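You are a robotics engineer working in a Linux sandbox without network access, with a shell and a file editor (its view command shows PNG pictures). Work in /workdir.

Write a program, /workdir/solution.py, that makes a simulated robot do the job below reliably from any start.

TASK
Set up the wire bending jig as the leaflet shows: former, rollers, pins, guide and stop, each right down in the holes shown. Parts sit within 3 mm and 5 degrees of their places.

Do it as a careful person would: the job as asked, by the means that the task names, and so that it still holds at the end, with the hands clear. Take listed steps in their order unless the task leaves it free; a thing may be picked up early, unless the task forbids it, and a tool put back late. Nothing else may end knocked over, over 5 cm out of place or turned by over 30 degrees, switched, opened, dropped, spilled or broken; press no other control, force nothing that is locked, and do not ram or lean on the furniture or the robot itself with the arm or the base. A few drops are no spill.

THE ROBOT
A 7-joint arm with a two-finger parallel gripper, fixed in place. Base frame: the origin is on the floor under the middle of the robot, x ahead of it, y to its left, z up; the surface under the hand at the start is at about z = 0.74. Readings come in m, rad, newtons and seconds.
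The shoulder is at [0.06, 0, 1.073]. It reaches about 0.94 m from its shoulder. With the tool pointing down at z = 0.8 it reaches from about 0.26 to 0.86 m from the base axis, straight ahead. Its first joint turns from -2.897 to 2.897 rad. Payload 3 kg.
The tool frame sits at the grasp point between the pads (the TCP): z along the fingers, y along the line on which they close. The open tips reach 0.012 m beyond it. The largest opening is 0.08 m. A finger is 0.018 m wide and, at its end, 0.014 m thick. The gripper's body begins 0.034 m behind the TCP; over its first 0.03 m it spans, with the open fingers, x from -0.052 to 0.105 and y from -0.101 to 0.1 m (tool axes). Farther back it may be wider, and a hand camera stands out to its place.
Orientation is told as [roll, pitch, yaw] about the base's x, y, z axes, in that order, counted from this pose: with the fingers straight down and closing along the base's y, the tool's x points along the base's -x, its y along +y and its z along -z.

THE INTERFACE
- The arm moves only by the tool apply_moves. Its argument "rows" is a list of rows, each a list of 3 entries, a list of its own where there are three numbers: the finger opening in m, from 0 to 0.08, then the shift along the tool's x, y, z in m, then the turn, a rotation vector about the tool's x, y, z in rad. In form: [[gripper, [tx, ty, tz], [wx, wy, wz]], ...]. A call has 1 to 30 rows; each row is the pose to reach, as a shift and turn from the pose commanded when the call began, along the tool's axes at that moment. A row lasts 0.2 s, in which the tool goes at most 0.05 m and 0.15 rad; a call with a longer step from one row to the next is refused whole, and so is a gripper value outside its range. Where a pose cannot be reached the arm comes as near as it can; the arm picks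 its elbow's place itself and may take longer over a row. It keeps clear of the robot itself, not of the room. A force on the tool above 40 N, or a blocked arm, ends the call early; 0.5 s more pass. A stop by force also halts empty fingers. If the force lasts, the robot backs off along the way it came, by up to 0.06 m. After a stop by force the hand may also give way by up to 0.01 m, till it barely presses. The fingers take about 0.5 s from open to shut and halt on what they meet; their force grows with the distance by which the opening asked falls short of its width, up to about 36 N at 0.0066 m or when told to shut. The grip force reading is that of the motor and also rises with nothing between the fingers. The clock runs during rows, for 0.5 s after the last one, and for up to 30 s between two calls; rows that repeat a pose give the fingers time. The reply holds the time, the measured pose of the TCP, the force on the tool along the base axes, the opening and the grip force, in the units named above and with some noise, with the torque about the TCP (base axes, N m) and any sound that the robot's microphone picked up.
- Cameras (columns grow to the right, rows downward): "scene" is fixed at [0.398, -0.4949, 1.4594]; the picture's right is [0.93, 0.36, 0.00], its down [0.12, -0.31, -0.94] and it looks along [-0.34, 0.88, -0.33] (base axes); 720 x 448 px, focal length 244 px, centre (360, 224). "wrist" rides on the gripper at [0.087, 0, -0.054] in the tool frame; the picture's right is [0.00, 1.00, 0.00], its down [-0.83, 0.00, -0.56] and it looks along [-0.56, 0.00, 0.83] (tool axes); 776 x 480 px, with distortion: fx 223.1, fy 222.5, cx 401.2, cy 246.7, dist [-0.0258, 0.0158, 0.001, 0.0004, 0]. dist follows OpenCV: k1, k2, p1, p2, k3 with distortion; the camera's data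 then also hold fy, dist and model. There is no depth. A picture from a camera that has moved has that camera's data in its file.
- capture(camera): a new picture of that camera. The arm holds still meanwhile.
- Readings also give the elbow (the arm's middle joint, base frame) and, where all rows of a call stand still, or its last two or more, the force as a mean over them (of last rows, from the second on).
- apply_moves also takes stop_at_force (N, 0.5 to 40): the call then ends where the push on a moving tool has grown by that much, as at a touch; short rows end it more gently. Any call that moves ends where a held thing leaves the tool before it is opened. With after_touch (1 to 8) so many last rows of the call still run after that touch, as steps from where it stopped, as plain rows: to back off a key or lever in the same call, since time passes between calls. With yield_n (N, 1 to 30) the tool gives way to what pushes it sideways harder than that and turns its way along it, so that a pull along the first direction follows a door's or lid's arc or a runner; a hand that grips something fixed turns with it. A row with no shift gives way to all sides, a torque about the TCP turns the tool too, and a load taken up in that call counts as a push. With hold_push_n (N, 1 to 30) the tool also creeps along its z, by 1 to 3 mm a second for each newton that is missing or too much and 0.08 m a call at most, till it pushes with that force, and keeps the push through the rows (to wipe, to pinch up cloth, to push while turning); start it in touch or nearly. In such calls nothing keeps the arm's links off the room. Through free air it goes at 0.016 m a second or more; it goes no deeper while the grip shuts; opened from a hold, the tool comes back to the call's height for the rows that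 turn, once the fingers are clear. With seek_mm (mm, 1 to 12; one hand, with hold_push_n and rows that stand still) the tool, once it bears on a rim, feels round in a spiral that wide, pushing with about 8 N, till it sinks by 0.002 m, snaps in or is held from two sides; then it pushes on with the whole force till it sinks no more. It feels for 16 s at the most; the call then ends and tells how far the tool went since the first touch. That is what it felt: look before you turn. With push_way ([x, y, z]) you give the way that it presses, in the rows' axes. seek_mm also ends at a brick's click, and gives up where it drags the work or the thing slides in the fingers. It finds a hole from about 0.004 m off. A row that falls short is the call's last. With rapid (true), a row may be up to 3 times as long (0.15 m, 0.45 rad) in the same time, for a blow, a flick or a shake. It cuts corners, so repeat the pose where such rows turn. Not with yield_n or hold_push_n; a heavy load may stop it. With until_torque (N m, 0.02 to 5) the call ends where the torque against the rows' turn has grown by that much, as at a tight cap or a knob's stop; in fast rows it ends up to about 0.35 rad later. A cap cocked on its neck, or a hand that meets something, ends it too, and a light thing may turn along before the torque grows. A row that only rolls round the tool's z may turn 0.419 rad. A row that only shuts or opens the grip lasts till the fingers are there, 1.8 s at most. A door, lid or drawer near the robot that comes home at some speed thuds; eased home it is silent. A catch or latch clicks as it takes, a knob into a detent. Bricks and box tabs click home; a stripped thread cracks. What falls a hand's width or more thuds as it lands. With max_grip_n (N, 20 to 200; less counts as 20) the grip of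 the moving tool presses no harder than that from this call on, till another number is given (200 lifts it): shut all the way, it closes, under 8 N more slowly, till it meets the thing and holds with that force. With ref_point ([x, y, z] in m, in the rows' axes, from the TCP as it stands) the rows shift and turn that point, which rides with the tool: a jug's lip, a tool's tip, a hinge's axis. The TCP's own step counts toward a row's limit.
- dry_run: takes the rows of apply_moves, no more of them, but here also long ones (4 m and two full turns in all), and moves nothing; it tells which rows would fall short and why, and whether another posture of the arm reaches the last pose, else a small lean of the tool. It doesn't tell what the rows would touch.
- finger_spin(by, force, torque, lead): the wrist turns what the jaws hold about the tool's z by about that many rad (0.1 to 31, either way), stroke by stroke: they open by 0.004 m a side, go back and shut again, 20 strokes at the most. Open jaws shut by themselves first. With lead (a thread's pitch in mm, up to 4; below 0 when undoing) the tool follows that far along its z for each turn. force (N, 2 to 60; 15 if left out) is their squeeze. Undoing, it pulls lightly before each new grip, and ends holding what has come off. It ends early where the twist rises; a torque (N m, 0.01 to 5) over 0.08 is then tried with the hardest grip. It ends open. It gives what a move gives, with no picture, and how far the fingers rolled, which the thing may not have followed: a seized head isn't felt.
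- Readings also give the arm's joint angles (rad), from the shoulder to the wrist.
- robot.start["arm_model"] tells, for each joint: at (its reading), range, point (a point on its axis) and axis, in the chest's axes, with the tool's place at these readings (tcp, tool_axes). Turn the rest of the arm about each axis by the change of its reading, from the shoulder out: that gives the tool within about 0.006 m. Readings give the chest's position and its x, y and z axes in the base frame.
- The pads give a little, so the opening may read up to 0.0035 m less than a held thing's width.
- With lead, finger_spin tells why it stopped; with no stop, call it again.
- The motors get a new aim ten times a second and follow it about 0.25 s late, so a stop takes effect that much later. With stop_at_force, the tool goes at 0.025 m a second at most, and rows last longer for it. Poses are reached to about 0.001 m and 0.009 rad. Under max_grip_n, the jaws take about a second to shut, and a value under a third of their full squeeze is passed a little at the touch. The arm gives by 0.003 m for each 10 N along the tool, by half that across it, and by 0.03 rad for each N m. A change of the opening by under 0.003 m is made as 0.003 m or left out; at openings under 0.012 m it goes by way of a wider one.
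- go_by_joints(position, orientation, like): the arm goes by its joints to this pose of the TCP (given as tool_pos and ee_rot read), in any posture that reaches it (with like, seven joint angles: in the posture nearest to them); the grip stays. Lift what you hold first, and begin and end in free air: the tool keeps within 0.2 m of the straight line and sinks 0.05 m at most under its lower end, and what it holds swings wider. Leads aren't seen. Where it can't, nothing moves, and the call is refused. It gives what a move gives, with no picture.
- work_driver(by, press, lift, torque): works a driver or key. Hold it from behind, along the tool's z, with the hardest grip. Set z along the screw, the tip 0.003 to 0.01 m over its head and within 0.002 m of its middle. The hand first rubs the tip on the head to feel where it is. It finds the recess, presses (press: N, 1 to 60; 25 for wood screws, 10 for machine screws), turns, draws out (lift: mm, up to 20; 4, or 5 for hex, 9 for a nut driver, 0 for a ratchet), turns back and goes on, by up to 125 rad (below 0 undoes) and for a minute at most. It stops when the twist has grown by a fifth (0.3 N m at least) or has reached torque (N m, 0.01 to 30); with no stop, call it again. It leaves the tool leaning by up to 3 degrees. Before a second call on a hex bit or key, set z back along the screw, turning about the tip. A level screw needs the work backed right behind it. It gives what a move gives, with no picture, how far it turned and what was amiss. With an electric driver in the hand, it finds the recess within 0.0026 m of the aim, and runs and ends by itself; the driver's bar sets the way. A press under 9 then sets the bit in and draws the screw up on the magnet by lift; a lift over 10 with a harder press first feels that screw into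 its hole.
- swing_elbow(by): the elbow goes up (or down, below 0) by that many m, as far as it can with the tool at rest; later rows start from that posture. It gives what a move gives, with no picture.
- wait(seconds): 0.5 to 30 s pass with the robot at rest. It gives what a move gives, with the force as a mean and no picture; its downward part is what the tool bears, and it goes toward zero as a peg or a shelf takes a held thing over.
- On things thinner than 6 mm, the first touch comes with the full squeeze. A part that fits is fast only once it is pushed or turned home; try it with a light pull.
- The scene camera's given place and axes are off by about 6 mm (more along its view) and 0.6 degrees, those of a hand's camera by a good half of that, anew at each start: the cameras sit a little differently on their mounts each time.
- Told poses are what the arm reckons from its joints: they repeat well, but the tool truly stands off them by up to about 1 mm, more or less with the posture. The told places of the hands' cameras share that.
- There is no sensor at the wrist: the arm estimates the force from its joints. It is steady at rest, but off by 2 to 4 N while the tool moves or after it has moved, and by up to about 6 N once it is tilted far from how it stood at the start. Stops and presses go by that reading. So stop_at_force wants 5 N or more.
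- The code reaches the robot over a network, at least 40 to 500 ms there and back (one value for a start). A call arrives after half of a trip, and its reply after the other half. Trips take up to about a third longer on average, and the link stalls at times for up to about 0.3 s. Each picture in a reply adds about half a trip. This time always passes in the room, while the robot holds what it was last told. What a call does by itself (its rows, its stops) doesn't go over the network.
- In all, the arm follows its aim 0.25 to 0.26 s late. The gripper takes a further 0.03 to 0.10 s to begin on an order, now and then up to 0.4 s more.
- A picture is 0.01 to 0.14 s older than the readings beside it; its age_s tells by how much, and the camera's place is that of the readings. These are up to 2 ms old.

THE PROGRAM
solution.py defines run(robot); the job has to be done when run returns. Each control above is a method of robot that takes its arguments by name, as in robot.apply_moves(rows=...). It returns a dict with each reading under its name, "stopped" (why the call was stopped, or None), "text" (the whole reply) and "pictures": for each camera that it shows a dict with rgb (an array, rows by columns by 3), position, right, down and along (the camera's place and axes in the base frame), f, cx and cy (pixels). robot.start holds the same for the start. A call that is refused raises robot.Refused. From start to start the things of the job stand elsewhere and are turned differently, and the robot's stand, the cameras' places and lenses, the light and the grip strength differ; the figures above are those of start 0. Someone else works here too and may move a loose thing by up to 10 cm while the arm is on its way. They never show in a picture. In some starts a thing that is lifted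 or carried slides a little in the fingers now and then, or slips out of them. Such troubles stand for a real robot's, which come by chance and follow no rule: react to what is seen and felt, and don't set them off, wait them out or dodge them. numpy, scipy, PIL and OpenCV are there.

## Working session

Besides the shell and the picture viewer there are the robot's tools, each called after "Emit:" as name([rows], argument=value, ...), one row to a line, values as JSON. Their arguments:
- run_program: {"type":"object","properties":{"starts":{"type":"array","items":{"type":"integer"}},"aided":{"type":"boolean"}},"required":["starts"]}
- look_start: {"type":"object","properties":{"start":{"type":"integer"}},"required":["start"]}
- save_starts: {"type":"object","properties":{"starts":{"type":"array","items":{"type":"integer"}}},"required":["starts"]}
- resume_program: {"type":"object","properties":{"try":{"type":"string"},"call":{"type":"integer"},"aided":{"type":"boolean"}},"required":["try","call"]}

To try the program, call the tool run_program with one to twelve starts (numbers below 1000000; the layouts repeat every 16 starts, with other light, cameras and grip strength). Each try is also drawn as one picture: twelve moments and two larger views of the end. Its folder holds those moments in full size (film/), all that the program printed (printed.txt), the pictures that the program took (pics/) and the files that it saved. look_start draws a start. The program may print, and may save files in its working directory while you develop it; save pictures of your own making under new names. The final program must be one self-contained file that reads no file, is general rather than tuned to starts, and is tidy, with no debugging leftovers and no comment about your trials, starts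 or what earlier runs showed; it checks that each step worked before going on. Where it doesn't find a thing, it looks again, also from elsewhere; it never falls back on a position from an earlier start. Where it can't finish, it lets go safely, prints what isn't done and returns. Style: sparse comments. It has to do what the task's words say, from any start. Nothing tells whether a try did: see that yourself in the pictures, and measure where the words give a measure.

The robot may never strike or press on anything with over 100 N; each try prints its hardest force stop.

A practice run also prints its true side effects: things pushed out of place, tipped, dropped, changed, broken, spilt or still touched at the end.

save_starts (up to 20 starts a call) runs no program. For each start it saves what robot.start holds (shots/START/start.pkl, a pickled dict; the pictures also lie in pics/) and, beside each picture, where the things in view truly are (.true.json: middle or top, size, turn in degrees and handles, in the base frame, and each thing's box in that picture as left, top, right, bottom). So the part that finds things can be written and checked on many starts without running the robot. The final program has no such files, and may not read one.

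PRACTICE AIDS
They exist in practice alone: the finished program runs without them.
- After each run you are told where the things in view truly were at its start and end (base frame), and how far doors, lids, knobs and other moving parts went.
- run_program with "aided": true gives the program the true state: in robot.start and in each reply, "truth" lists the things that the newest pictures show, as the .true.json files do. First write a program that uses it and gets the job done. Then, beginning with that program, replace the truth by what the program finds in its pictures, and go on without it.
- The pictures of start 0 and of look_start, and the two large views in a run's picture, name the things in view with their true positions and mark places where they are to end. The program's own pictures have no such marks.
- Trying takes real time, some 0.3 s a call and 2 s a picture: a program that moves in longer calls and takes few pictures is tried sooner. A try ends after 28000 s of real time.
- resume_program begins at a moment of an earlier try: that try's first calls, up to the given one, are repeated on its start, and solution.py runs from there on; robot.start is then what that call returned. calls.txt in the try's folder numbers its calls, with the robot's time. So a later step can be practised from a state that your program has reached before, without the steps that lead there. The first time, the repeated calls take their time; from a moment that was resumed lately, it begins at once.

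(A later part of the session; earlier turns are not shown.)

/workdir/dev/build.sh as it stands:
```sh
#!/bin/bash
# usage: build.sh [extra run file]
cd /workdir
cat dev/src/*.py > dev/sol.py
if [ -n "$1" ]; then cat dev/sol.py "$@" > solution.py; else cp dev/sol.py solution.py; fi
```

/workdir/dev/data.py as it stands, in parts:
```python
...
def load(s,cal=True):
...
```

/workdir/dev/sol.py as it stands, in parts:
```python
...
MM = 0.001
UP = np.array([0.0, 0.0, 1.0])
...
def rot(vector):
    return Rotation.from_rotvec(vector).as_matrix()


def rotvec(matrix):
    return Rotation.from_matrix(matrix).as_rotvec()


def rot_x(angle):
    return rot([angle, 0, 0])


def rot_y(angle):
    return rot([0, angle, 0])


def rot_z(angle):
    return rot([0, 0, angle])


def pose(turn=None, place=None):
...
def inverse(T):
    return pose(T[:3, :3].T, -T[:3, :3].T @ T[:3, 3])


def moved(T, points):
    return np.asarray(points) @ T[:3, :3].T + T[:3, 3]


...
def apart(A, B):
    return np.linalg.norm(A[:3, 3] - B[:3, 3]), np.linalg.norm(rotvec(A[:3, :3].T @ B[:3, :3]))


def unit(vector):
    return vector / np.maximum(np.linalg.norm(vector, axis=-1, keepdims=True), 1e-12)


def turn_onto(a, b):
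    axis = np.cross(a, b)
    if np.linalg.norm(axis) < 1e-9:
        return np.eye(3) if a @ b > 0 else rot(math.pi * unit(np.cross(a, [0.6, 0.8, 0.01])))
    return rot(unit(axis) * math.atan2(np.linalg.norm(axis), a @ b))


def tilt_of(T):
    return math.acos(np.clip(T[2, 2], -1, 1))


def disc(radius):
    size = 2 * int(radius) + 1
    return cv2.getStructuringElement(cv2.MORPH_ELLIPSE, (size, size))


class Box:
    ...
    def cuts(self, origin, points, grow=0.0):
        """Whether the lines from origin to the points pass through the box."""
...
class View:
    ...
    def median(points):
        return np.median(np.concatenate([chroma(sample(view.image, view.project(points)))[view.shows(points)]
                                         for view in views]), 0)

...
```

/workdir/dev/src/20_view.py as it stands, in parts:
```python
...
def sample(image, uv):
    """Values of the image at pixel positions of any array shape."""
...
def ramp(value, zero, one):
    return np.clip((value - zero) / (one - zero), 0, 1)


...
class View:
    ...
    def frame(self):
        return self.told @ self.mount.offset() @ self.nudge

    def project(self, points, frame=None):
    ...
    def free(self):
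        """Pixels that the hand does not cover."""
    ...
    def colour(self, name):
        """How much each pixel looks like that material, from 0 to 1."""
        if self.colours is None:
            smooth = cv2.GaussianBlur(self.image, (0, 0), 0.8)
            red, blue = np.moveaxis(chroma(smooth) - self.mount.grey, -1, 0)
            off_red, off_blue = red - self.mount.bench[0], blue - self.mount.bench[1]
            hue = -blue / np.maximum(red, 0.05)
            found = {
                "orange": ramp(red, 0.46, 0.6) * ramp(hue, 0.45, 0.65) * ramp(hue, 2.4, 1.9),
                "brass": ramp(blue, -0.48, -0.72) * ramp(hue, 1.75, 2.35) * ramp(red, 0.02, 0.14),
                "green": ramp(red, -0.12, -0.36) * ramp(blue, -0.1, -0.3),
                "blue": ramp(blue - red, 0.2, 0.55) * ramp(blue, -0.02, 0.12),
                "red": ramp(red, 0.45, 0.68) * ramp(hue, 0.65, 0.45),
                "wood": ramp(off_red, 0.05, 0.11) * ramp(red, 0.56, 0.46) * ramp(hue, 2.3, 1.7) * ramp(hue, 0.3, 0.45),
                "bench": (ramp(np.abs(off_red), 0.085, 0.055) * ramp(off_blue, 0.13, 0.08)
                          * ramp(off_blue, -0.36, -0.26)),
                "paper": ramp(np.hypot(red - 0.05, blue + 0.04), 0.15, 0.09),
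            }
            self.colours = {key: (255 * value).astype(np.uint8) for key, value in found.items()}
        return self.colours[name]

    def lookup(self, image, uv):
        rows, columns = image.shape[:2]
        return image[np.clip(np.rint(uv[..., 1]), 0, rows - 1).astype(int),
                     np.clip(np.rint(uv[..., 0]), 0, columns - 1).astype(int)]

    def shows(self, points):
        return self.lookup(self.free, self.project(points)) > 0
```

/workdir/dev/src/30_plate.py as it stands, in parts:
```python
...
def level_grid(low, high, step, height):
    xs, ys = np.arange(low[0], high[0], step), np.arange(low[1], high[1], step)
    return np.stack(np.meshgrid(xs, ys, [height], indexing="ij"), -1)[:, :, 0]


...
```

View /workdir/v/a.png

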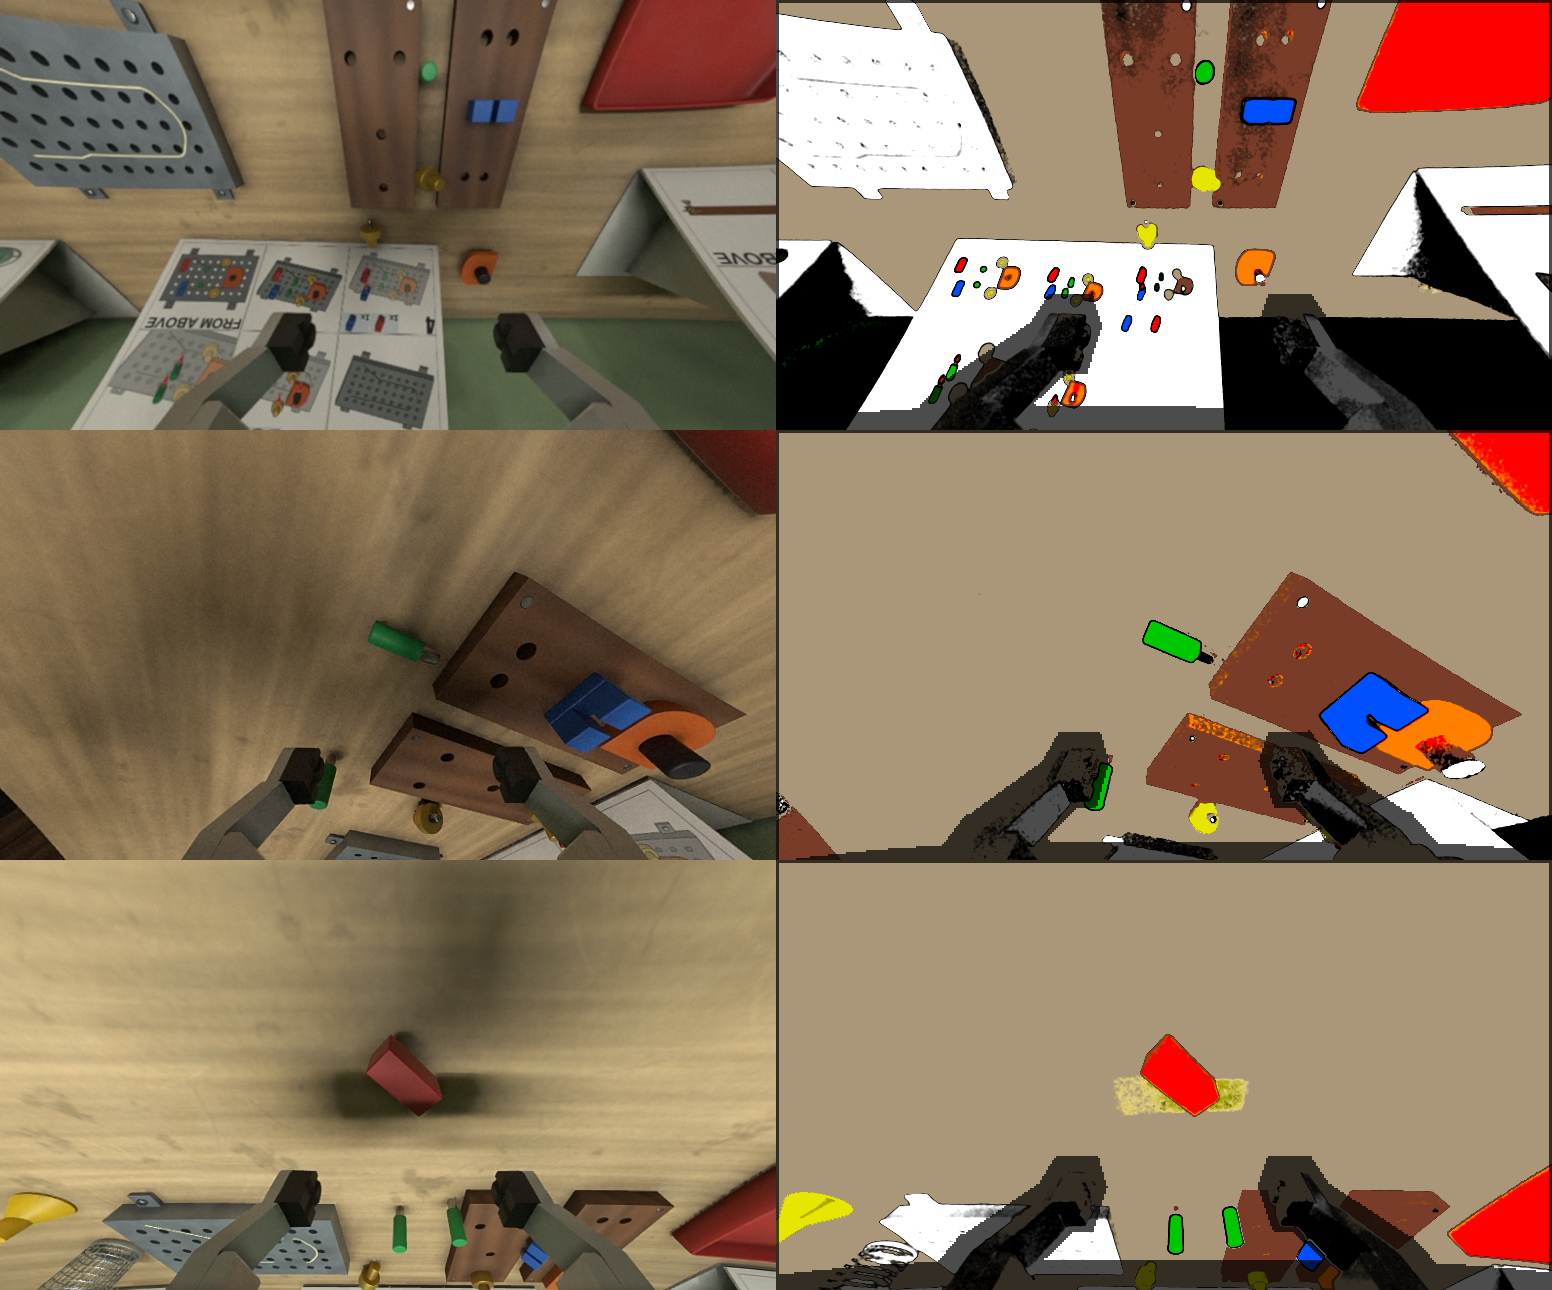

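```bash
cd /workdir; python3 - <<'EOF'
p='dev/src/20_view.py'; s=open(p).read()
s=s.replace('''            found = {
                "orange": ramp(red, 0.46, 0.6) * ramp(hue, 0.45, 0.65) * ramp(hue, 2.4, 1.9),
                "brass": ramp(blue, -0.48, -0.72) * ramp(hue, 1.75, 2.35) * ramp(red, 0.02, 0.14),
''','''            shade = ramp(smooth[..., 1], 100, 50)
            found = {
                "orange": ramp(red - 0.06 * shade, 0.46, 0.6) * ramp(hue, 0.45, 0.65) * ramp(hue, 2.4, 1.9),
                "brass": ramp(blue + 0.14 * shade, -0.44, -0.68) * ramp(hue, 1.75, 2.35) * ramp(red, 0.02, 0.14),
''')
s=s.replace('ramp(off_blue, -0.36, -0.26))','ramp(off_blue + 0.12 * shade, -0.36, -0.24))')
open(p,'w').write(s)
EOF
cat > dev/src/40_parts.py <<'EOF'


# ---------------------------------------------------------------- the parts

PEG_LENGTH = 12 * MM
PEG_RADIUS = 4 * MM


def circle(radius, x=0.0, sides=32):
    angles = np.arange(sides) * 2 * math.pi / sides
    return np.column_stack([x + radius * np.cos(angles), radius * np.sin(angles)])


def oblong(x0, x1, half):
    return np.array([[x0, -half], [x1, -half], [x1, half], [x0, half]], float)


class Piece:
    """A convex outline (mm) drawn out between two heights over the part's underside."""

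    def __init__(self, outline, bottom, top, colour):
        self.outline, self.bottom, self.top, self.colour = outline * MM, bottom * MM, top * MM, colour
        self.corners = np.vstack([np.column_stack([self.outline, np.full(len(outline), z)])
                                  for z in (self.bottom, self.top)])
        edges = np.roll(self.outline, -1, 0) - self.outline
        self.normals = unit(edges[:, ::-1] * [1, -1])
        self.offsets = (self.normals * self.outline).sum(1)

    def distance(self, points):
        side = (points[..., :2] @ self.normals.T - self.offsets).max(-1)
        return np.maximum(side, np.maximum(self.bottom - points[..., 2], points[..., 2] - self.top))

    def skin(self, step):
        ring = np.vstack([a + np.outer(np.linspace(0, 1, math.ceil(np.linalg.norm(b - a) / step), False), b - a)
                          for a, b in zip(self.outline, np.roll(self.outline, -1, 0))])
        flat = level_grid(self.outline.min(0), self.outline.max(0), step, 0).reshape(-1, 3)
        flat = flat[(flat[:, :2] @ self.normals.T < self.offsets).all(1)]
        heights = np.linspace(self.bottom, self.top, math.ceil((self.top - self.bottom) / step) + 1)
        return np.vstack([np.column_stack([ring, np.full(len(ring), z)]) for z in heights]
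                         + [flat + self.bottom * UP, flat + self.top * UP])


class Kind:
    def __init__(self, name, colour, pieces, pegs, symmetry, places):
        self.name, self.colour, self.symmetry = name, colour, symmetry
        self.pegs = np.array([[x * MM, 0, 0] for x in pegs])
        self.pieces = pieces + [Piece(circle(PEG_RADIUS / MM, x, 12), -PEG_LENGTH / MM, 0, "steel") for x in pegs]
        self.places = [pose(rot_z(math.radians(turn)), [u * MM, v * MM, 0]) for u, v, turn in places]
        self.painted = np.vstack([piece.corners for piece in pieces if piece.colour == colour])
        self.corners = np.vstack([piece.corners for piece in self.pieces])
        self.middle = (self.painted.min(0) + self.painted.max(0)) / 2
        self.radius = np.linalg.norm(self.painted - self.middle, axis=1).max()
        self.top = self.corners[:, 2].max()
        self.fine_skin = np.vstack([piece.skin(0.8 * MM) for piece in self.pieces])
        self.skin = np.vstack([piece.skin(3.5 * MM) for piece in self.pieces])

    def distance(self, points):
        return np.min([piece.distance(points) for piece in self.pieces], 0)

    def alike(self, T, step=15):
        """The poses in which the part looks the same."""
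        angles = {"round": range(0, 360, step), "twofold": (0, 180), "none": (0,)}[self.symmetry]
        return [T @ pose(rot_z(math.radians(angle))) for angle in angles]

    def nearest_alike(self, T, near):
        if self.symmetry == "round":
            return pose(turn_onto(near[:3, 2], T[:3, 2]) @ near[:3, :3], T[:3, 3])
        return min(self.alike(T), key=lambda option: apart(option, near)[1])


BOW = np.array([[-31, 0], [-30, -8], [-27, -16], [-23, -23], [-18.5, -28.5], [-14, -31.5], [-9, -32.5], [22, -32.5]])

# Places: along the plate, across it (mm from its middle hole) and the turn, as the leaflet's top view shows them.
FORMER = Kind("former", "orange", [Piece(np.vstack([BOW, BOW[:0:-1] * [1, -1]]), 0, 12, "orange"),
                                   Piece(circle(11), 12, 36, "black")], (-12.5, 12.5), "none", [(-62.5, 0, 0)])
ROLLER = Kind("roller", "brass", [Piece(circle(15.5), 0, 12, "brass"), Piece(circle(8), 12, 36, "brass")],
              (0,), "round", [(-25, 50, 0), (-25, -50, 0)])
PIN = Kind("pin", "green", [Piece(circle(7.5), 0, 36, "green")], (0,), "round", [(25, 25, 0), (25, -25, 0)])
GUIDE = Kind("guide", "blue", [Piece(oblong(-22, 22, 10), 0, 4, "blue"), Piece(oblong(-22, -2.5, 10), 4, 30, "blue"),
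                               Piece(oblong(2.5, 22, 10), 4, 30, "blue")], (-12.5, 12.5), "twofold", [(75, 37.5, 90)])
STOP = Kind("stop", "red", [Piece(oblong(-22, 22, 10), 0, 30, "red")], (-12.5, 12.5), "twofold", [(100, -37.5, 90)])
KINDS = [FORMER, ROLLER, PIN, GUIDE, STOP]
EOF
cat > dev/src/45_fit.py <<'EOF'


# ---------------------------------------------------------------- fitting a part to pictures

def outlines(kind, T, view):
    """Each piece's outline in the picture as (piece, points, pixels), the farthest piece first."""
    eye = moved(inverse(T), view.frame[:3, 3])[2]
    out = []
    for piece in sorted(kind.pieces, key=lambda piece: -max(piece.bottom - eye, eye - piece.top, 0)):
        points = moved(T, piece.corners)
        uv = view.project(points)
        hull = cv2.convexHull(uv.astype(np.float32), returnPoints=False)[:, 0]
        out.append((piece, points[hull], uv[hull]))
    return out


def depth_inside(polygon, uv):
    normals = unit((np.roll(polygon, -1, 0) - polygon)[:, ::-1] * [1, -1])
    return ((normals * polygon).sum(1) - uv @ normals.T).min(-1)


def unhidden(view, points, blockers):
    seen = view.shows(points)
    eye = view.frame[:3, 3]
    for box in blockers:
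        seen &= ~box.cuts(eye, points + 1.5 * MM * unit(eye - points), -0.3 * MM)
    return seen


def contour(kind, T, view, blockers, spacing=2.0):
    """Points on the edge of the part's coloured area, their pixels and outward normals."""
    shapes = outlines(kind, T, view)
    found = []
    for k, (piece, points, uv) in enumerate(shapes):
        if piece.colour == "steel" or len(uv) < 3:
            continue
        edges = np.roll(uv, -1, 0) - uv
        lengths = np.linalg.norm(edges, axis=1) + 1e-9
        ends = np.cumsum(lengths)
        at = np.arange(spacing / 2, ends[-1], spacing)
        side = np.searchsorted(ends, at)
        share = (1 - (ends[side] - at) / lengths[side])[:, None]
        spots = points[side] + share * (np.roll(points, -1, 0) - points)[side]
        pixels = view.project(spots)
        normals = unit(edges[side, ::-1] * [1, -1])
        own = piece.colour == kind.colour
        keep = np.ones(len(spots), bool)
        for j, (other, _, polygon) in enumerate(shapes):
            if j == k or len(polygon) < 3:
                continue
            if own and (other.colour == kind.colour or j > k):
                keep &= depth_inside(polygon, pixels + 3 * normals) < -0.5
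                keep &= depth_inside(polygon, pixels) < -0.5
            elif not own and other.colour == kind.colour:
                keep &= (depth_inside(polygon, pixels + 3 * normals) > 1) & (j < k)
        found.append((spots[keep], pixels[keep], normals[keep] * (1 if own else -1)))
    if not found:
        return np.zeros((0, 3)), np.zeros((0, 2)), np.zeros((0, 2))
    spots, pixels, normals = (np.vstack(column) for column in zip(*found))
    keep = unhidden(view, spots, blockers)
    return spots[keep], pixels[keep], normals[keep]


def find_edges(kind, view, pixels, normals, reach):
    """How far along each normal the colour's edge truly lies (pixels), and how clear it is."""
    steps = np.arange(-2 * (reach + 4), 2 * (reach + 4) + 1) / 2
    lines = pixels[:, None] + normals[:, None] * steps[:, None]
    known = view.lookup(view.free, lines) > 0
    level = sample(view.colour(kind.colour), lines) / 255.0
    fall = -ndimage.correlate1d(level, np.sign(np.arange(-6, 7)) / 6, axis=1, mode="nearest")
    fall *= ndimage.minimum_filter1d(known, 9, axis=1) & (np.abs(steps) <= reach)
    best = (fall * (1 - 0.3 * (steps / reach) ** 2)).argmax(1)
    clear = ramp(fall[np.arange(len(best)), best], 0.25, 0.6)
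    if reach > 3:
        return steps[best], clear
    slope = ndimage.gaussian_filter1d(sample(view.image, lines), 1.2, axis=1, order=1, mode="nearest")
    slope = np.linalg.norm(slope, axis=-1)
    at = steps[best]
    for width in (1.5, 1.2):
        weight = slope ** 3 * np.exp(-0.5 * ((steps - at[:, None]) / width) ** 2) + 1e-9
        at = (weight * steps).sum(1) / weight.sum(1)
    return at, clear * ramp(np.abs(at - steps[best]), 2.5, 1.5)


def refine(kind, T, views, blockers, reaches=(8, 5, 3, 3), prior=None):
    """Moves the part until its outline lies on the pictures' edges.

    prior is (pose, weights): a pose to stay near and a 6 x 6 matrix that weighs its shift and turn.
    Gives the pose and the share of the outline that found its edge."""
    agree = 0.0
    for reach in reaches:
        centre = moved(T, kind.middle)
        rows, misses, weights = [], [], []
        for view in views:
            spots, pixels, normals = contour(kind, T, view, blockers)
            if len(spots):
                miss, clear = find_edges(kind, view, pixels, normals, reach)
                nudged = view.project(spots[:, None] + np.eye(3) * 1e-4) - pixels[:, None]
                pull = (nudged * normals[:, None]).sum(-1) / 1e-4
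                rows.append(np.hstack([pull, np.cross(spots - centre, pull)]))
                misses.append(miss)
                weights.append(clear)
        if not rows:
            return T, 0.0
        rows, misses, weights = np.vstack(rows), np.concatenate(misses), np.concatenate(weights)
        stiff, pulled = np.diag([1e5] * 3 + [30.0] * 3), np.zeros(6)
        if prior is not None:
            near = kind.nearest_alike(prior[0], T)
            gap = np.concatenate([moved(near, kind.middle) - centre, rotvec(near[:3, :3] @ T[:3, :3].T)])
            stiff, pulled = stiff + prior[1], prior[1] @ gap
        step = np.zeros(6)
        for scale in (reach, reach / 2, max(0.4, reach / 6), max(0.4, reach / 6)):
            trust = weights / (1 + ((misses - rows @ step) / scale) ** 2)
            step = np.linalg.solve((rows.T * trust) @ rows + stiff, (rows.T * trust) @ misses + pulled)
        turn = rot(step[3:])
        T = pose(turn @ T[:3, :3], centre + step[:3] + turn @ (T[:3, 3] - centre))
        agree = np.mean((weights > 0.3) & (np.abs(misses - rows @ step) < 1.0))
    return T, agree


def overlap(kind, T, view, blockers):
    """Pixel counts: foreseen in the part's colour, of those truly so, and of that colour just outside."""
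    shapes = outlines(kind, T, view)
    corners = np.vstack([uv for _, _, uv in shapes])
    low = np.maximum(corners.min(0) - 8, 0).astype(int)
    high = np.minimum(corners.max(0) + 9, view.rgb.shape[1::-1]).astype(int)
    if (high - low < 3).any():
        return np.zeros(3)
    window = np.s_[low[1]:high[1], low[0]:high[0]]
    own = np.zeros(high[::-1] - low[::-1], np.uint8)
    for piece, _, uv in shapes:
        cv2.fillConvexPoly(own, np.rint((uv - low) * 16).astype(np.int32), int(piece.colour == kind.colour), shift=4)
    known = view.free[window] > 0
    for other in KINDS:
        if other is not kind and {other, kind} != {FORMER, STOP}:
            known &= cv2.dilate(view.colour(other.colour)[window], disc(1)) < 160
    if blockers:
        points = moved(T, kind.skin)
        hidden = np.zeros_like(own)
        for u, v in view.project(points[~unhidden(view, points, blockers)]) - low:
            cv2.circle(hidden, (int(u), int(v)), 3, 1, -1)
    colour = view.colour(kind.colour)[window] / 255.0
    if blockers:
        known &= (hidden == 0) | (colour > 0.5)
    inside = known & (cv2.erode(own, disc(1)) > 0)
    outside = known & (cv2.dilate(own, disc(6)) > 0) & (cv2.dilate(own, disc(1)) == 0)
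    return np.array([inside.sum(), colour[inside].sum(), colour[outside].sum()])


def match(kind, T, views, blockers):
    """How well the part's foreseen area and the area of its colour agree, from 0 to 1."""
    foreseen, found, spilt = np.sum([overlap(kind, T, view, blockers) for view in views], 0)
    return found / (foreseen + spilt + 20)


def peg_evidence(kind, T, views, blockers):
    """Above 0 where something stands out at the pegs' places, below 0 where nothing does."""
    total = 0.0
    for view in views:
        bodies = [(piece, uv) for piece, _, uv in outlines(kind, T, view) if piece.colour != "steel" and len(uv) > 2]
        eye = view.frame[:3, 3]
        behind = moved(inverse(T), eye)[2] > 0
        for peg in kind.pegs:
            axis = moved(T, peg - np.outer([3, 5, 7, 9], UP) * MM)
            across = unit(np.cross(T[:3, 2], axis - eye))
            points = axis[:, None] + across[:, None] * np.array([-7, -6, -3, -1.5, 0, 1.5, 3, 6, 7])[:, None] * MM
            uv = view.project(points)
            seen = unhidden(view, points, blockers).all(1)
            for _, polygon in bodies if behind else []:
                seen &= (depth_inside(polygon, uv) < -1).all(1)
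            colour = np.log(sample(view.image, uv) + 10)
            flanks = np.stack([colour[:, :2].mean(1), colour[:, -2:].mean(1)], 1)
            change = colour[:, 2:-2, None] - flanks[:, None]
            shading = change.mean(-1, keepdims=True)
            contrast = (np.abs(shading[..., 0]) + 4 * np.abs(change - shading).max(-1)).min(-1).mean(-1)
            total += (np.minimum(contrast, 0.7) - 0.3)[seen].sum()
    return total / (4 * len(kind.pegs) * len(views))


def trial_turns(kind):
    if kind.symmetry == "round":
        heights = np.linspace(1, -1, 300)
        return np.array([rot_z(2.39996 * k) @ rot_y(math.acos(z)) for k, z in enumerate(heights)])
    return np.concatenate([Rotation.random(5000, random_state=0).as_matrix(),
                           [rot_z(math.radians(a)) @ rot_x(b * math.pi / 2) for a in range(0, 360, 10) for b in (0, 1)]])


def first_guesses(kind, centre, views, count):
    """Poses whose extent in sixteen directions of each picture fits the coloured patch at that place."""
    angles = np.arange(16) * math.pi / 8
    ways = np.column_stack([np.cos(angles), np.sin(angles)])
    pulls, extents = [], []
    for view in views:
        pixel = view.project(centre)
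        slope = (view.project(centre + np.eye(3) * MM) - pixel) / MM
        size = np.linalg.norm(slope, 2)
        rows, columns = np.nonzero((view.colour(kind.colour) > 128) & (view.free > 0))
        spots = np.column_stack([columns, rows])
        spots = spots[np.linalg.norm(spots - pixel, axis=1) < size * (kind.radius + 10 * MM)]
        if len(spots) < 12:
            continue
        patch = np.zeros(np.ptp(spots, axis=0) + 1, np.uint8)
        index = tuple((spots - spots.min(0)).T)
        patch[index] = 1
        groups = cv2.connectedComponents(cv2.dilate(patch, disc(2)))[1][index]
        closeness = np.exp(-(np.linalg.norm(spots - pixel, axis=1) / (0.6 * size * kind.radius)) ** 2)
        spots = spots[groups == np.bincount(groups, closeness).argmax()]
        reach = (spots - pixel) @ ways.T
        whole = view.lookup(view.free, spots[reach.argmax(0)] + 3 * ways) > 0
        pulls.append((ways @ slope.T)[whole] / size)
        extents.append((reach.max(0) + 0.5)[whole] / size)
    if not pulls:
        return []
    pulls, extents = np.vstack(pulls), np.concatenate(extents)
    turns = trial_turns(kind)
    corners = (kind.painted - kind.middle).astype(np.float32)
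    gaps = np.vstack([extents - ((pulls @ some).astype(np.float32) @ corners.T).max(-1)
                      for some in np.array_split(turns, 20)])
    shifts = gaps @ pulls @ np.linalg.inv(pulls.T @ pulls + 0.02 * np.eye(3))
    cost = np.abs(gaps - shifts @ pulls.T).mean(1)
    guesses = []
    for k in np.argsort(cost)[:400]:
        T = pose(turns[k], centre + shifts[k] - turns[k] @ kind.middle)
        if all(apart(kind.nearest_alike(T, other), other)[1] > 0.5 for other in guesses):
            guesses.append(T)
            if len(guesses) == count:
                break
    return guesses


def upended(kind, T):
    return T @ pose(None, kind.middle) @ pose(rot_x(math.pi)) @ pose(None, -kind.middle)


def locate(kind, centre, views, blockers, floor, hints=(), count=8):
    """The part's likeliest pose near that place and its match. floor gives the height of what lies under points."""
    def rate(T):
        points = moved(T, kind.skin)
        gap = points[:, 2] - floor(points)
        body = gap[kind.skin[:, 2] >= 0].min()
        sunk = max(-body, floor.level - points[:, 2].min()) - 2.5 * MM
        afloat = gap.min() - 3 * MM
        fit = match(kind, T, views, blockers)
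        return fit + 0.15 * peg_evidence(kind, T, views, blockers) - 25 * max(sunk, afloat, 0), fit, T

    rough = [refine(kind, T, views, blockers, (8, 5, 4))[0]
             for T in list(hints) + first_guesses(kind, centre, views, count)]
    rough += [upended(kind, T) for T in rough if kind is not ROLLER]
    ranked = sorted(map(rate, rough), key=lambda entry: -entry[0])
    fine = [rate(refine(kind, T, views, blockers, (4, 3, 3, 3))[0]) for _, _, T in ranked[:3]]
    if not fine:
        return None, 0.0
    _, fit, T = max(fine, key=lambda entry: entry[0])
    return T, fit
EOF
dev/build.sh; cat >> dev/data.py <<'EOF'
KN={'bow former':FORMER,'brass roller':ROLLER,'bending pin':PIN,'wire guide':GUIDE,'stop block':STOP}
def overlay(kind,T,v,S=4,half=48,blockers=()):
    c=v.project(moved(T,kind.middle)); lo=np.rint(c-half).astype(int)
    M=np.float32([[S,0,-lo[0]*S],[0,S,-lo[1]*S]])
    im=cv2.warpAffine(v.rgb[...,::-1],M,(2*half*S,2*half*S),flags=cv2.INTER_CUBIC)
    im=(255*(im/255.)**0.7).astype(np.uint8)
    for piece,_,uv in outlines(kind,T,v):
        cv2.polylines(im,[np.rint((uv-lo)*S*16).astype(np.int32)],True,(255,255,255) if piece.colour!='steel' else (255,255,0),1,cv2.LINE_AA,4)
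    return im
def bbox_centre(kind,T): return moved(T,(kind.corners.min(0)+kind.corners.max(0))/2)
EOF
cat > dev/t4.py <<'EOF'
from data import *
class Floor:
    def __init__(s,l): s.level=l
    def __call__(s,p): return np.full(len(p),s.level)
out={}
for s in map(int,sys.argv[1:]):
    D=load(s); fl=Floor(D['plate'][2,3]-0.022)
    for k,t in enumerate(D['parts']):
        kind=KN[t['name']]; t0=time.time(); vs=D['views'][k]
        T,f=locate(kind,np.array(t['centre'])+[0,0,0.003],vs,[],fl)
        if T is None: print(s,k,kind.name,'none'); continue
        out[s,k]=T
        print(s,k,kind.name,'fit %.2f'%f,'d',np.round((bbox_centre(kind,T)-t['centre'])*1000,1),'tilt %.1f/%d'%(np.degrees(tilt_of(T)),t['tilt']),'yaw %.1f/%d'%(np.degrees(math.atan2(T[1,0],T[0,0])),t['yaw']),'peg %.2f'%peg_evidence(kind,T,vs,[]),'%.1fs'%(time.time()-t0))
pickle.dump(out,open('dev/poses.pkl','wb'))
EOF
python3 dev/t4.py 16 17 26 27
```

```text
16 0 roller fit 0.87 d [ 2.6 -0.1  2.9] tilt 99.2/92 yaw -112.7/94 peg 0.39 0.3s
16 1 pin fit 0.92 d [ 0.4 -0.3  2.7] tilt 1.4/0 yaw 3.1/-151 peg 0.00 0.2s
16 2 roller fit 0.96 d [-0.4  0.9  5.2] tilt 24.2/31 yaw -18.5/-140 peg 0.00 0.3s
16 3 pin fit 0.91 d [0.1 0.  2. ] tilt 1.2/0 yaw -137.6/145 peg 0.00 0.2s
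16 4 stop fit 0.95 d [0.9 0.6 1.9] tilt 2.4/0 yaw 133.8/134 peg 0.00 0.3s
16 5 guide fit 0.95 d [1.  0.4 3.1] tilt 4.6/0 yaw 90.9/-90 peg 0.00 0.4s
16 6 former fit 0.92 d [ 0.  -0.8  5.7] tilt 1.3/0 yaw 88.7/88 peg 0.00 0.3s
17 0 roller fit 0.89 d [ 0.2 -1.8  2. ] tilt 92.8/92 yaw 35.8/178 peg 0.30 0.3s
17 1 pin fit 0.92 d [0.3 0.6 1.1] tilt 1.4/0 yaw 29.8/-11 peg 0.00 0.2s
17 2 roller fit 0.87 d [3.6 0.1 2.5] tilt 73.6/72 yaw 34.5/151 peg 0.40 0.3s
17 3 pin fit 0.92 d [0.2 0.3 1.3] tilt 1.4/0 yaw 27.6/67 peg 0.00 0.3s
17 4 guide fit 0.91 d [-0.1  0.4  1.1] tilt 42.3/45 yaw -176.7/3 peg 0.03 0.5s
17 5 former fit 0.93 d [-0.1  0.   4. ] tilt 2.3/0 yaw -89.7/-90 peg 0.00 0.4s
17 6 stop fit 0.81 d [0.3 1.2 2.3] tilt 8.3/0 yaw -1.2/177 peg 0.00 0.3s
26 0 roller fit 0.90 d [-0.1 -1.4  1.4] tilt 109.7/110 yaw 58.8/-171 peg 0.35 0.3s
26 1 pin fit 0.91 d [-0.  -0.   1.6] tilt 1.0/0 yaw -5.6/-118 peg 0.00 0.2s
26 2 stop fit 0.95 d [ 1.4 -0.9  1.1] tilt 4.1/0 yaw 47.0/48 peg 0.00 0.3s
26 3 roller fit 0.81 d [ 0.5 -0.  -6.4] tilt 177.2/0 yaw -100.7/-90 peg 0.27 0.3s
26 4 pin fit 0.95 d [-0.   0.   2.2] tilt 89.9/90 yaw -89.4/-89 peg 0.28 0.2s
26 5 guide fit 0.95 d [0.9 0.2 1.6] tilt 3.3/0 yaw -89.7/-90 peg 0.00 0.4s
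26 6 former fit 0.92 d [ 0.1 -0.4  4.5] tilt 2.0/0 yaw -89.7/-90 peg 0.00 0.4s
27 0 pin fit 0.92 d [-0.4  1.2  0.9] tilt 1.3/0 yaw 72.7/75 peg 0.00 0.2s
27 1 roller fit 0.94 d [-0.2  0.8  2.8] tilt 3.0/0 yaw -87.2/127 peg 0.00 0.2s
27 2 roller fit 0.97 d [-0.2  0.8  2.4] tilt 2.7/0 yaw -143.2/-142 peg 0.00 0.3s
27 3 stop fit 0.92 d [-0.7  1.3 -0. ] tilt 98.4/90 yaw 89.2/-91 peg 0.34 0.3s
27 4 pin fit 0.95 d [-0.4  0.8  1.5] tilt 1.2/0 yaw 76.2/-90 peg 0.00 0.2s
27 5 guide fit 0.94 d [-0.8  0.9  1.6] tilt 42.4/45 yaw 179.9/-180 peg 0.05 0.4s
27 6 former fit 0.91 d [-0.2  0.4  4.7] tilt 8.1/9 yaw 161.1/161 peg 0.00 0.4s
```

```bash
cd /workdir; python3 dev/t4.py 16 17 18 19 20 21 22 23 24 25 26 27 28 29 30 31 > dev/t4.txt; cat > dev/dims.py <<'EOF'
from data import *
import sol
from scipy.sparse import lil_matrix
poses=pickle.load(open('dev/poses.pkl','rb'))
def ell(a,b,x0,n=9):
    t=np.linspace(0,math.pi/2,n); return np.column_stack([x0-a*np.cos(t),-b*np.sin(t)])
def mk(name,d):
    if name=='roller': ps=[Piece(circle(d[0]),0,d[1],'brass'),Piece(circle(d[2]),d[1],d[3],'brass')]
    if name=='pin': ps=[Piece(circle(d[0]),0,d[1],'green')]
    if name=='stop': ps=[Piece(oblong(-d[0],d[0],d[1]),0,d[2],'red')]
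    if name=='guide': ps=[Piece(oblong(-d[0],d[0],d[1]),0,d[4],'blue'),Piece(oblong(-d[0],-d[3],d[1]),d[4],d[2],'blue'),Piece(oblong(d[3],d[0],d[1]),d[4],d[2],'blue')]
    if name=='former':
        B=np.array([[d[5],0],[d[6],-7],[d[7],-14],[d[8],-20],[d[9],-25],[d[10],-29],[d[11],-d[1]+1],[d[12],-d[1]],[d[0],-d[1]]])
        ps=[Piece(np.vstack([B,B[:0:-1]*[1,-1]]),0,d[2],'orange'),Piece(circle(d[3]),d[2],d[4],'black')]
    return ps
init=dict(roller=[15.5,12,8,36],pin=[7.5,36],stop=[22,10,30],guide=[22,10,30,2.5,4],former=[22,32.5,12,11,36,-31,-30.3,-28,-25,-21,-17.5,-13,-8])
Ds={}
for s in (17,18,21,24,26,27,29,31):
    D=load(s); Ds[s]=D
    for k in ('survey','cal','leaflet'): del D['views'][k]
    del D['log']
for name in sys.argv[1:]:
    K0=[k for k in KINDS if k.name==name][0]; d=np.array(init[name],float)
    inst=[]
    for (s,k),T in poses.items():
        if s in Ds and KN[Ds[s]['parts'][k]['name']] is K0:
            t=Ds[s]['parts'][k]
            if abs(np.degrees(tilt_of(T))-t['tilt'])<10 and np.linalg.norm(bbox_centre(K0,T)-t['centre'])<0.008 and (t['tilt']<10 or t['tilt']>85) and t['centre'][0]<0.8:
                if t['tilt']==0: T=pose(turn_onto(T[:3,2],UP)@T[:3,:3],T[:3,3])
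                inst.append([Ds[s]['views'][k],T,t,Ds[s]['plate'][2,3]])
    for it in range(4):
        K=Kind(name,K0.colour,mk(name,d),K0.pegs[:,0]/MM,K0.symmetry,[])
        obs=[]
        for i,(vs,T,t,_) in enumerate(inst):
            for v in vs:
                sp,px,n=contour(K,T,v,[],3.0)
                if not len(sp): continue
                m,c=find_edges(K,v,px,n,3); q=(px+n*m[:,None])[c>0.5]; loc=moved(inverse(T),sp[c>0.5])
                body=K.pieces[:-len(K.pegs)]
                dep=np.array([np.abs(depth_inside(uv,px[c>0.5])) for p in body for pp,_,uv in outlines(K,T,v) if pp is p])
                obs.append((i,v,q,dep.argmin(0)))
        nd=len(d)
        def P(x,i):
            e=x[nd+6*i:nd+6*i+6]; T=inst[i][1]
            w=e[3:]*0.03*([0,0,1] if inst[i][2]['tilt']==0 else np.ones(3))
            return pose(rot(w)@T[:3,:3],T[:3,3]+e[:3]*MM)
        def f(x):
            ps=mk(name,x[:nd]); out=[]
            for i,v,q,which in obs:
                T=P(x,i); r=np.zeros(len(q))
                for j,p in enumerate(ps):
                    uv=v.project(moved(T,p.corners)); h=cv2.convexHull(uv.astype(np.float32),returnPoints=False)[:,0]
                    r[which==j]=depth_inside(uv[h],q[which==j])
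                out.append(r)
            return np.concatenate(out+[0.01*x[nd:],0.05*(x[:nd]-d)])
        x=np.concatenate([d,np.zeros(6*len(inst))]); n=len(f(x)); S=lil_matrix((n,len(x))); S[:,:nd]=1; a=0
        for i,v,q,_ in obs: S[a:a+len(q),nd+6*i:nd+6*i+6]=1; a+=len(q)
        for j in range(6*len(inst)): S[a+j,nd+j]=1
        r=least_squares(f,x,jac_sparsity=S,loss='cauchy',f_scale=0.5,max_nfev=15,diff_step=None)
        d=r.x[:nd]
        for i in range(len(inst)): inst[i][1]=P(r.x,i)
    print(name,len(inst),np.round(d,2),'med res',np.median(np.abs(r.fun)))
    print('  z over plate, truth foot',[(round((T[2,3]-pz)*1000,1),t['foot_top_z'][0]) for _,T,t,pz in inst if t['tilt']==0])
EOF
time python3 dev/dims.py roller pin stop guide former
```

```text
roller 11 [15.3  14.15  7.83 33.9 ] med res 0.24307781593316236
  z over plate, truth foot [(np.float64(-6.7), 0.74), (np.float64(-6.7), 0.74), (np.float64(-6.8), 0.74), (np.float64(-6.9), 0.74), (np.float64(-6.2), 0.74), (np.float64(-6.8), 0.74), (np.float64(-3.2), 0.744)]
pin 16 [ 7.26 34.61] med res 0.22475843848638988
  z over plate, truth foot [(np.float64(-7.4), 0.74), (np.float64(-7.1), 0.74), (np.float64(-7.4), 0.74), (np.float64(-7.5), 0.74), (np.float64(-7.2), 0.74), (np.float64(-3.4), 0.744), (np.float64(-7.5), 0.74), (np.float64(-7.6), 0.74), (np.float64(-7.1), 0.74), (np.float64(-7.7), 0.74), (np.float64(-3.1), 0.744), (np.float64(-7.3), 0.74), (np.float64(-7.3), 0.74), (np.float64(-7.3), 0.74), (np.float64(-7.3), 0.74)]
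stop 5 [21.66  9.54 28.79] med res 0.24341581590724104
  z over plate, truth foot [(np.float64(-7.0), 0.74), (np.float64(-7.1), 0.74), (np.float64(-6.9), 0.74), (np.float64(-6.9), 0.74)]
guide 4 [21.63  9.52 29.44  3.39  4.04] med res 0.2616135670218114
  z over plate, truth foot [(np.float64(-7.6), 0.74), (np.float64(-3.8), 0.744), (np.float64(-3.6), 0.744)]
former 7 [ 21.81  32.28  12.2   10.73  33.07 -30.62 -30.2  -28.81 -27.29 -21.43 -20.94 -14.34  -8.33] med res 0.23930377026938743
  z over plate, truth foot [(np.float64(-2.3), 0.744), (np.float64(-2.4), 0.744), (np.float64(-2.6), 0.744), (np.float64(-2.3), 0.744), (np.float64(-2.4), 0.744), (np.float64(-2.3), 0.744)]
real	0m23.413s
user	0m23.830s
sys	0m1.276s
```

```bash
cd /workdir; cat > dev/t5.py <<'EOF'
from data import *
poses=pickle.load(open('dev/poses.pkl','rb'))
ims=[]
for s,k in [(26,4),(27,3),(17,0),(29,0)]:
    D=load(s); kind=KN[D['parts'][k]['name']]
    if s==29:
        k=[i for i,t in enumerate(D['parts']) if t['name']=='bow former'][0]; kind=FORMER
    v=D['views'][k][1]; T=poses[s,k]
    # face-on rectification in the plane through the part's axis
    if kind is FORMER: ex,ey=T[:3,0],T[:3,1]; o=moved(T,[0,0,0.013])
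    else:
        ex=T[:3,2]; ey=unit(np.cross(ex,v.frame[:3,3]-T[:3,3])) if kind is not STOP else T[:3,0]; o=T[:3,3]+0.01*ex
    u,w=np.meshgrid(np.arange(-400,400)*1e-4,np.arange(-360,360)*1e-4 if kind is FORMER or kind is STOP else np.arange(-200,200)*1e-4)
    uv=v.project(o+u[...,None]*ex+w[...,None]*ey).astype(np.float32)
    im=cv2.remap(v.rgb[...,::-1],uv[...,0],uv[...,1],cv2.INTER_CUBIC); im=(255*(im/255.)**0.7).astype(np.uint8)
    for x in range(0,im.shape[1],50):
        for y in range(im.shape[0]//2%50,im.shape[0],50): cv2.circle(im,(x,y),1,(255,255,255),-1)
    ims.append(im)
cv2.imwrite('v/a.png',np.hstack([np.vstack([ims[0],ims[1]]),np.vstack([ims[2],ims[3]])]))
EOF
python3 dev/t5.py
```

```text
(no output)
```

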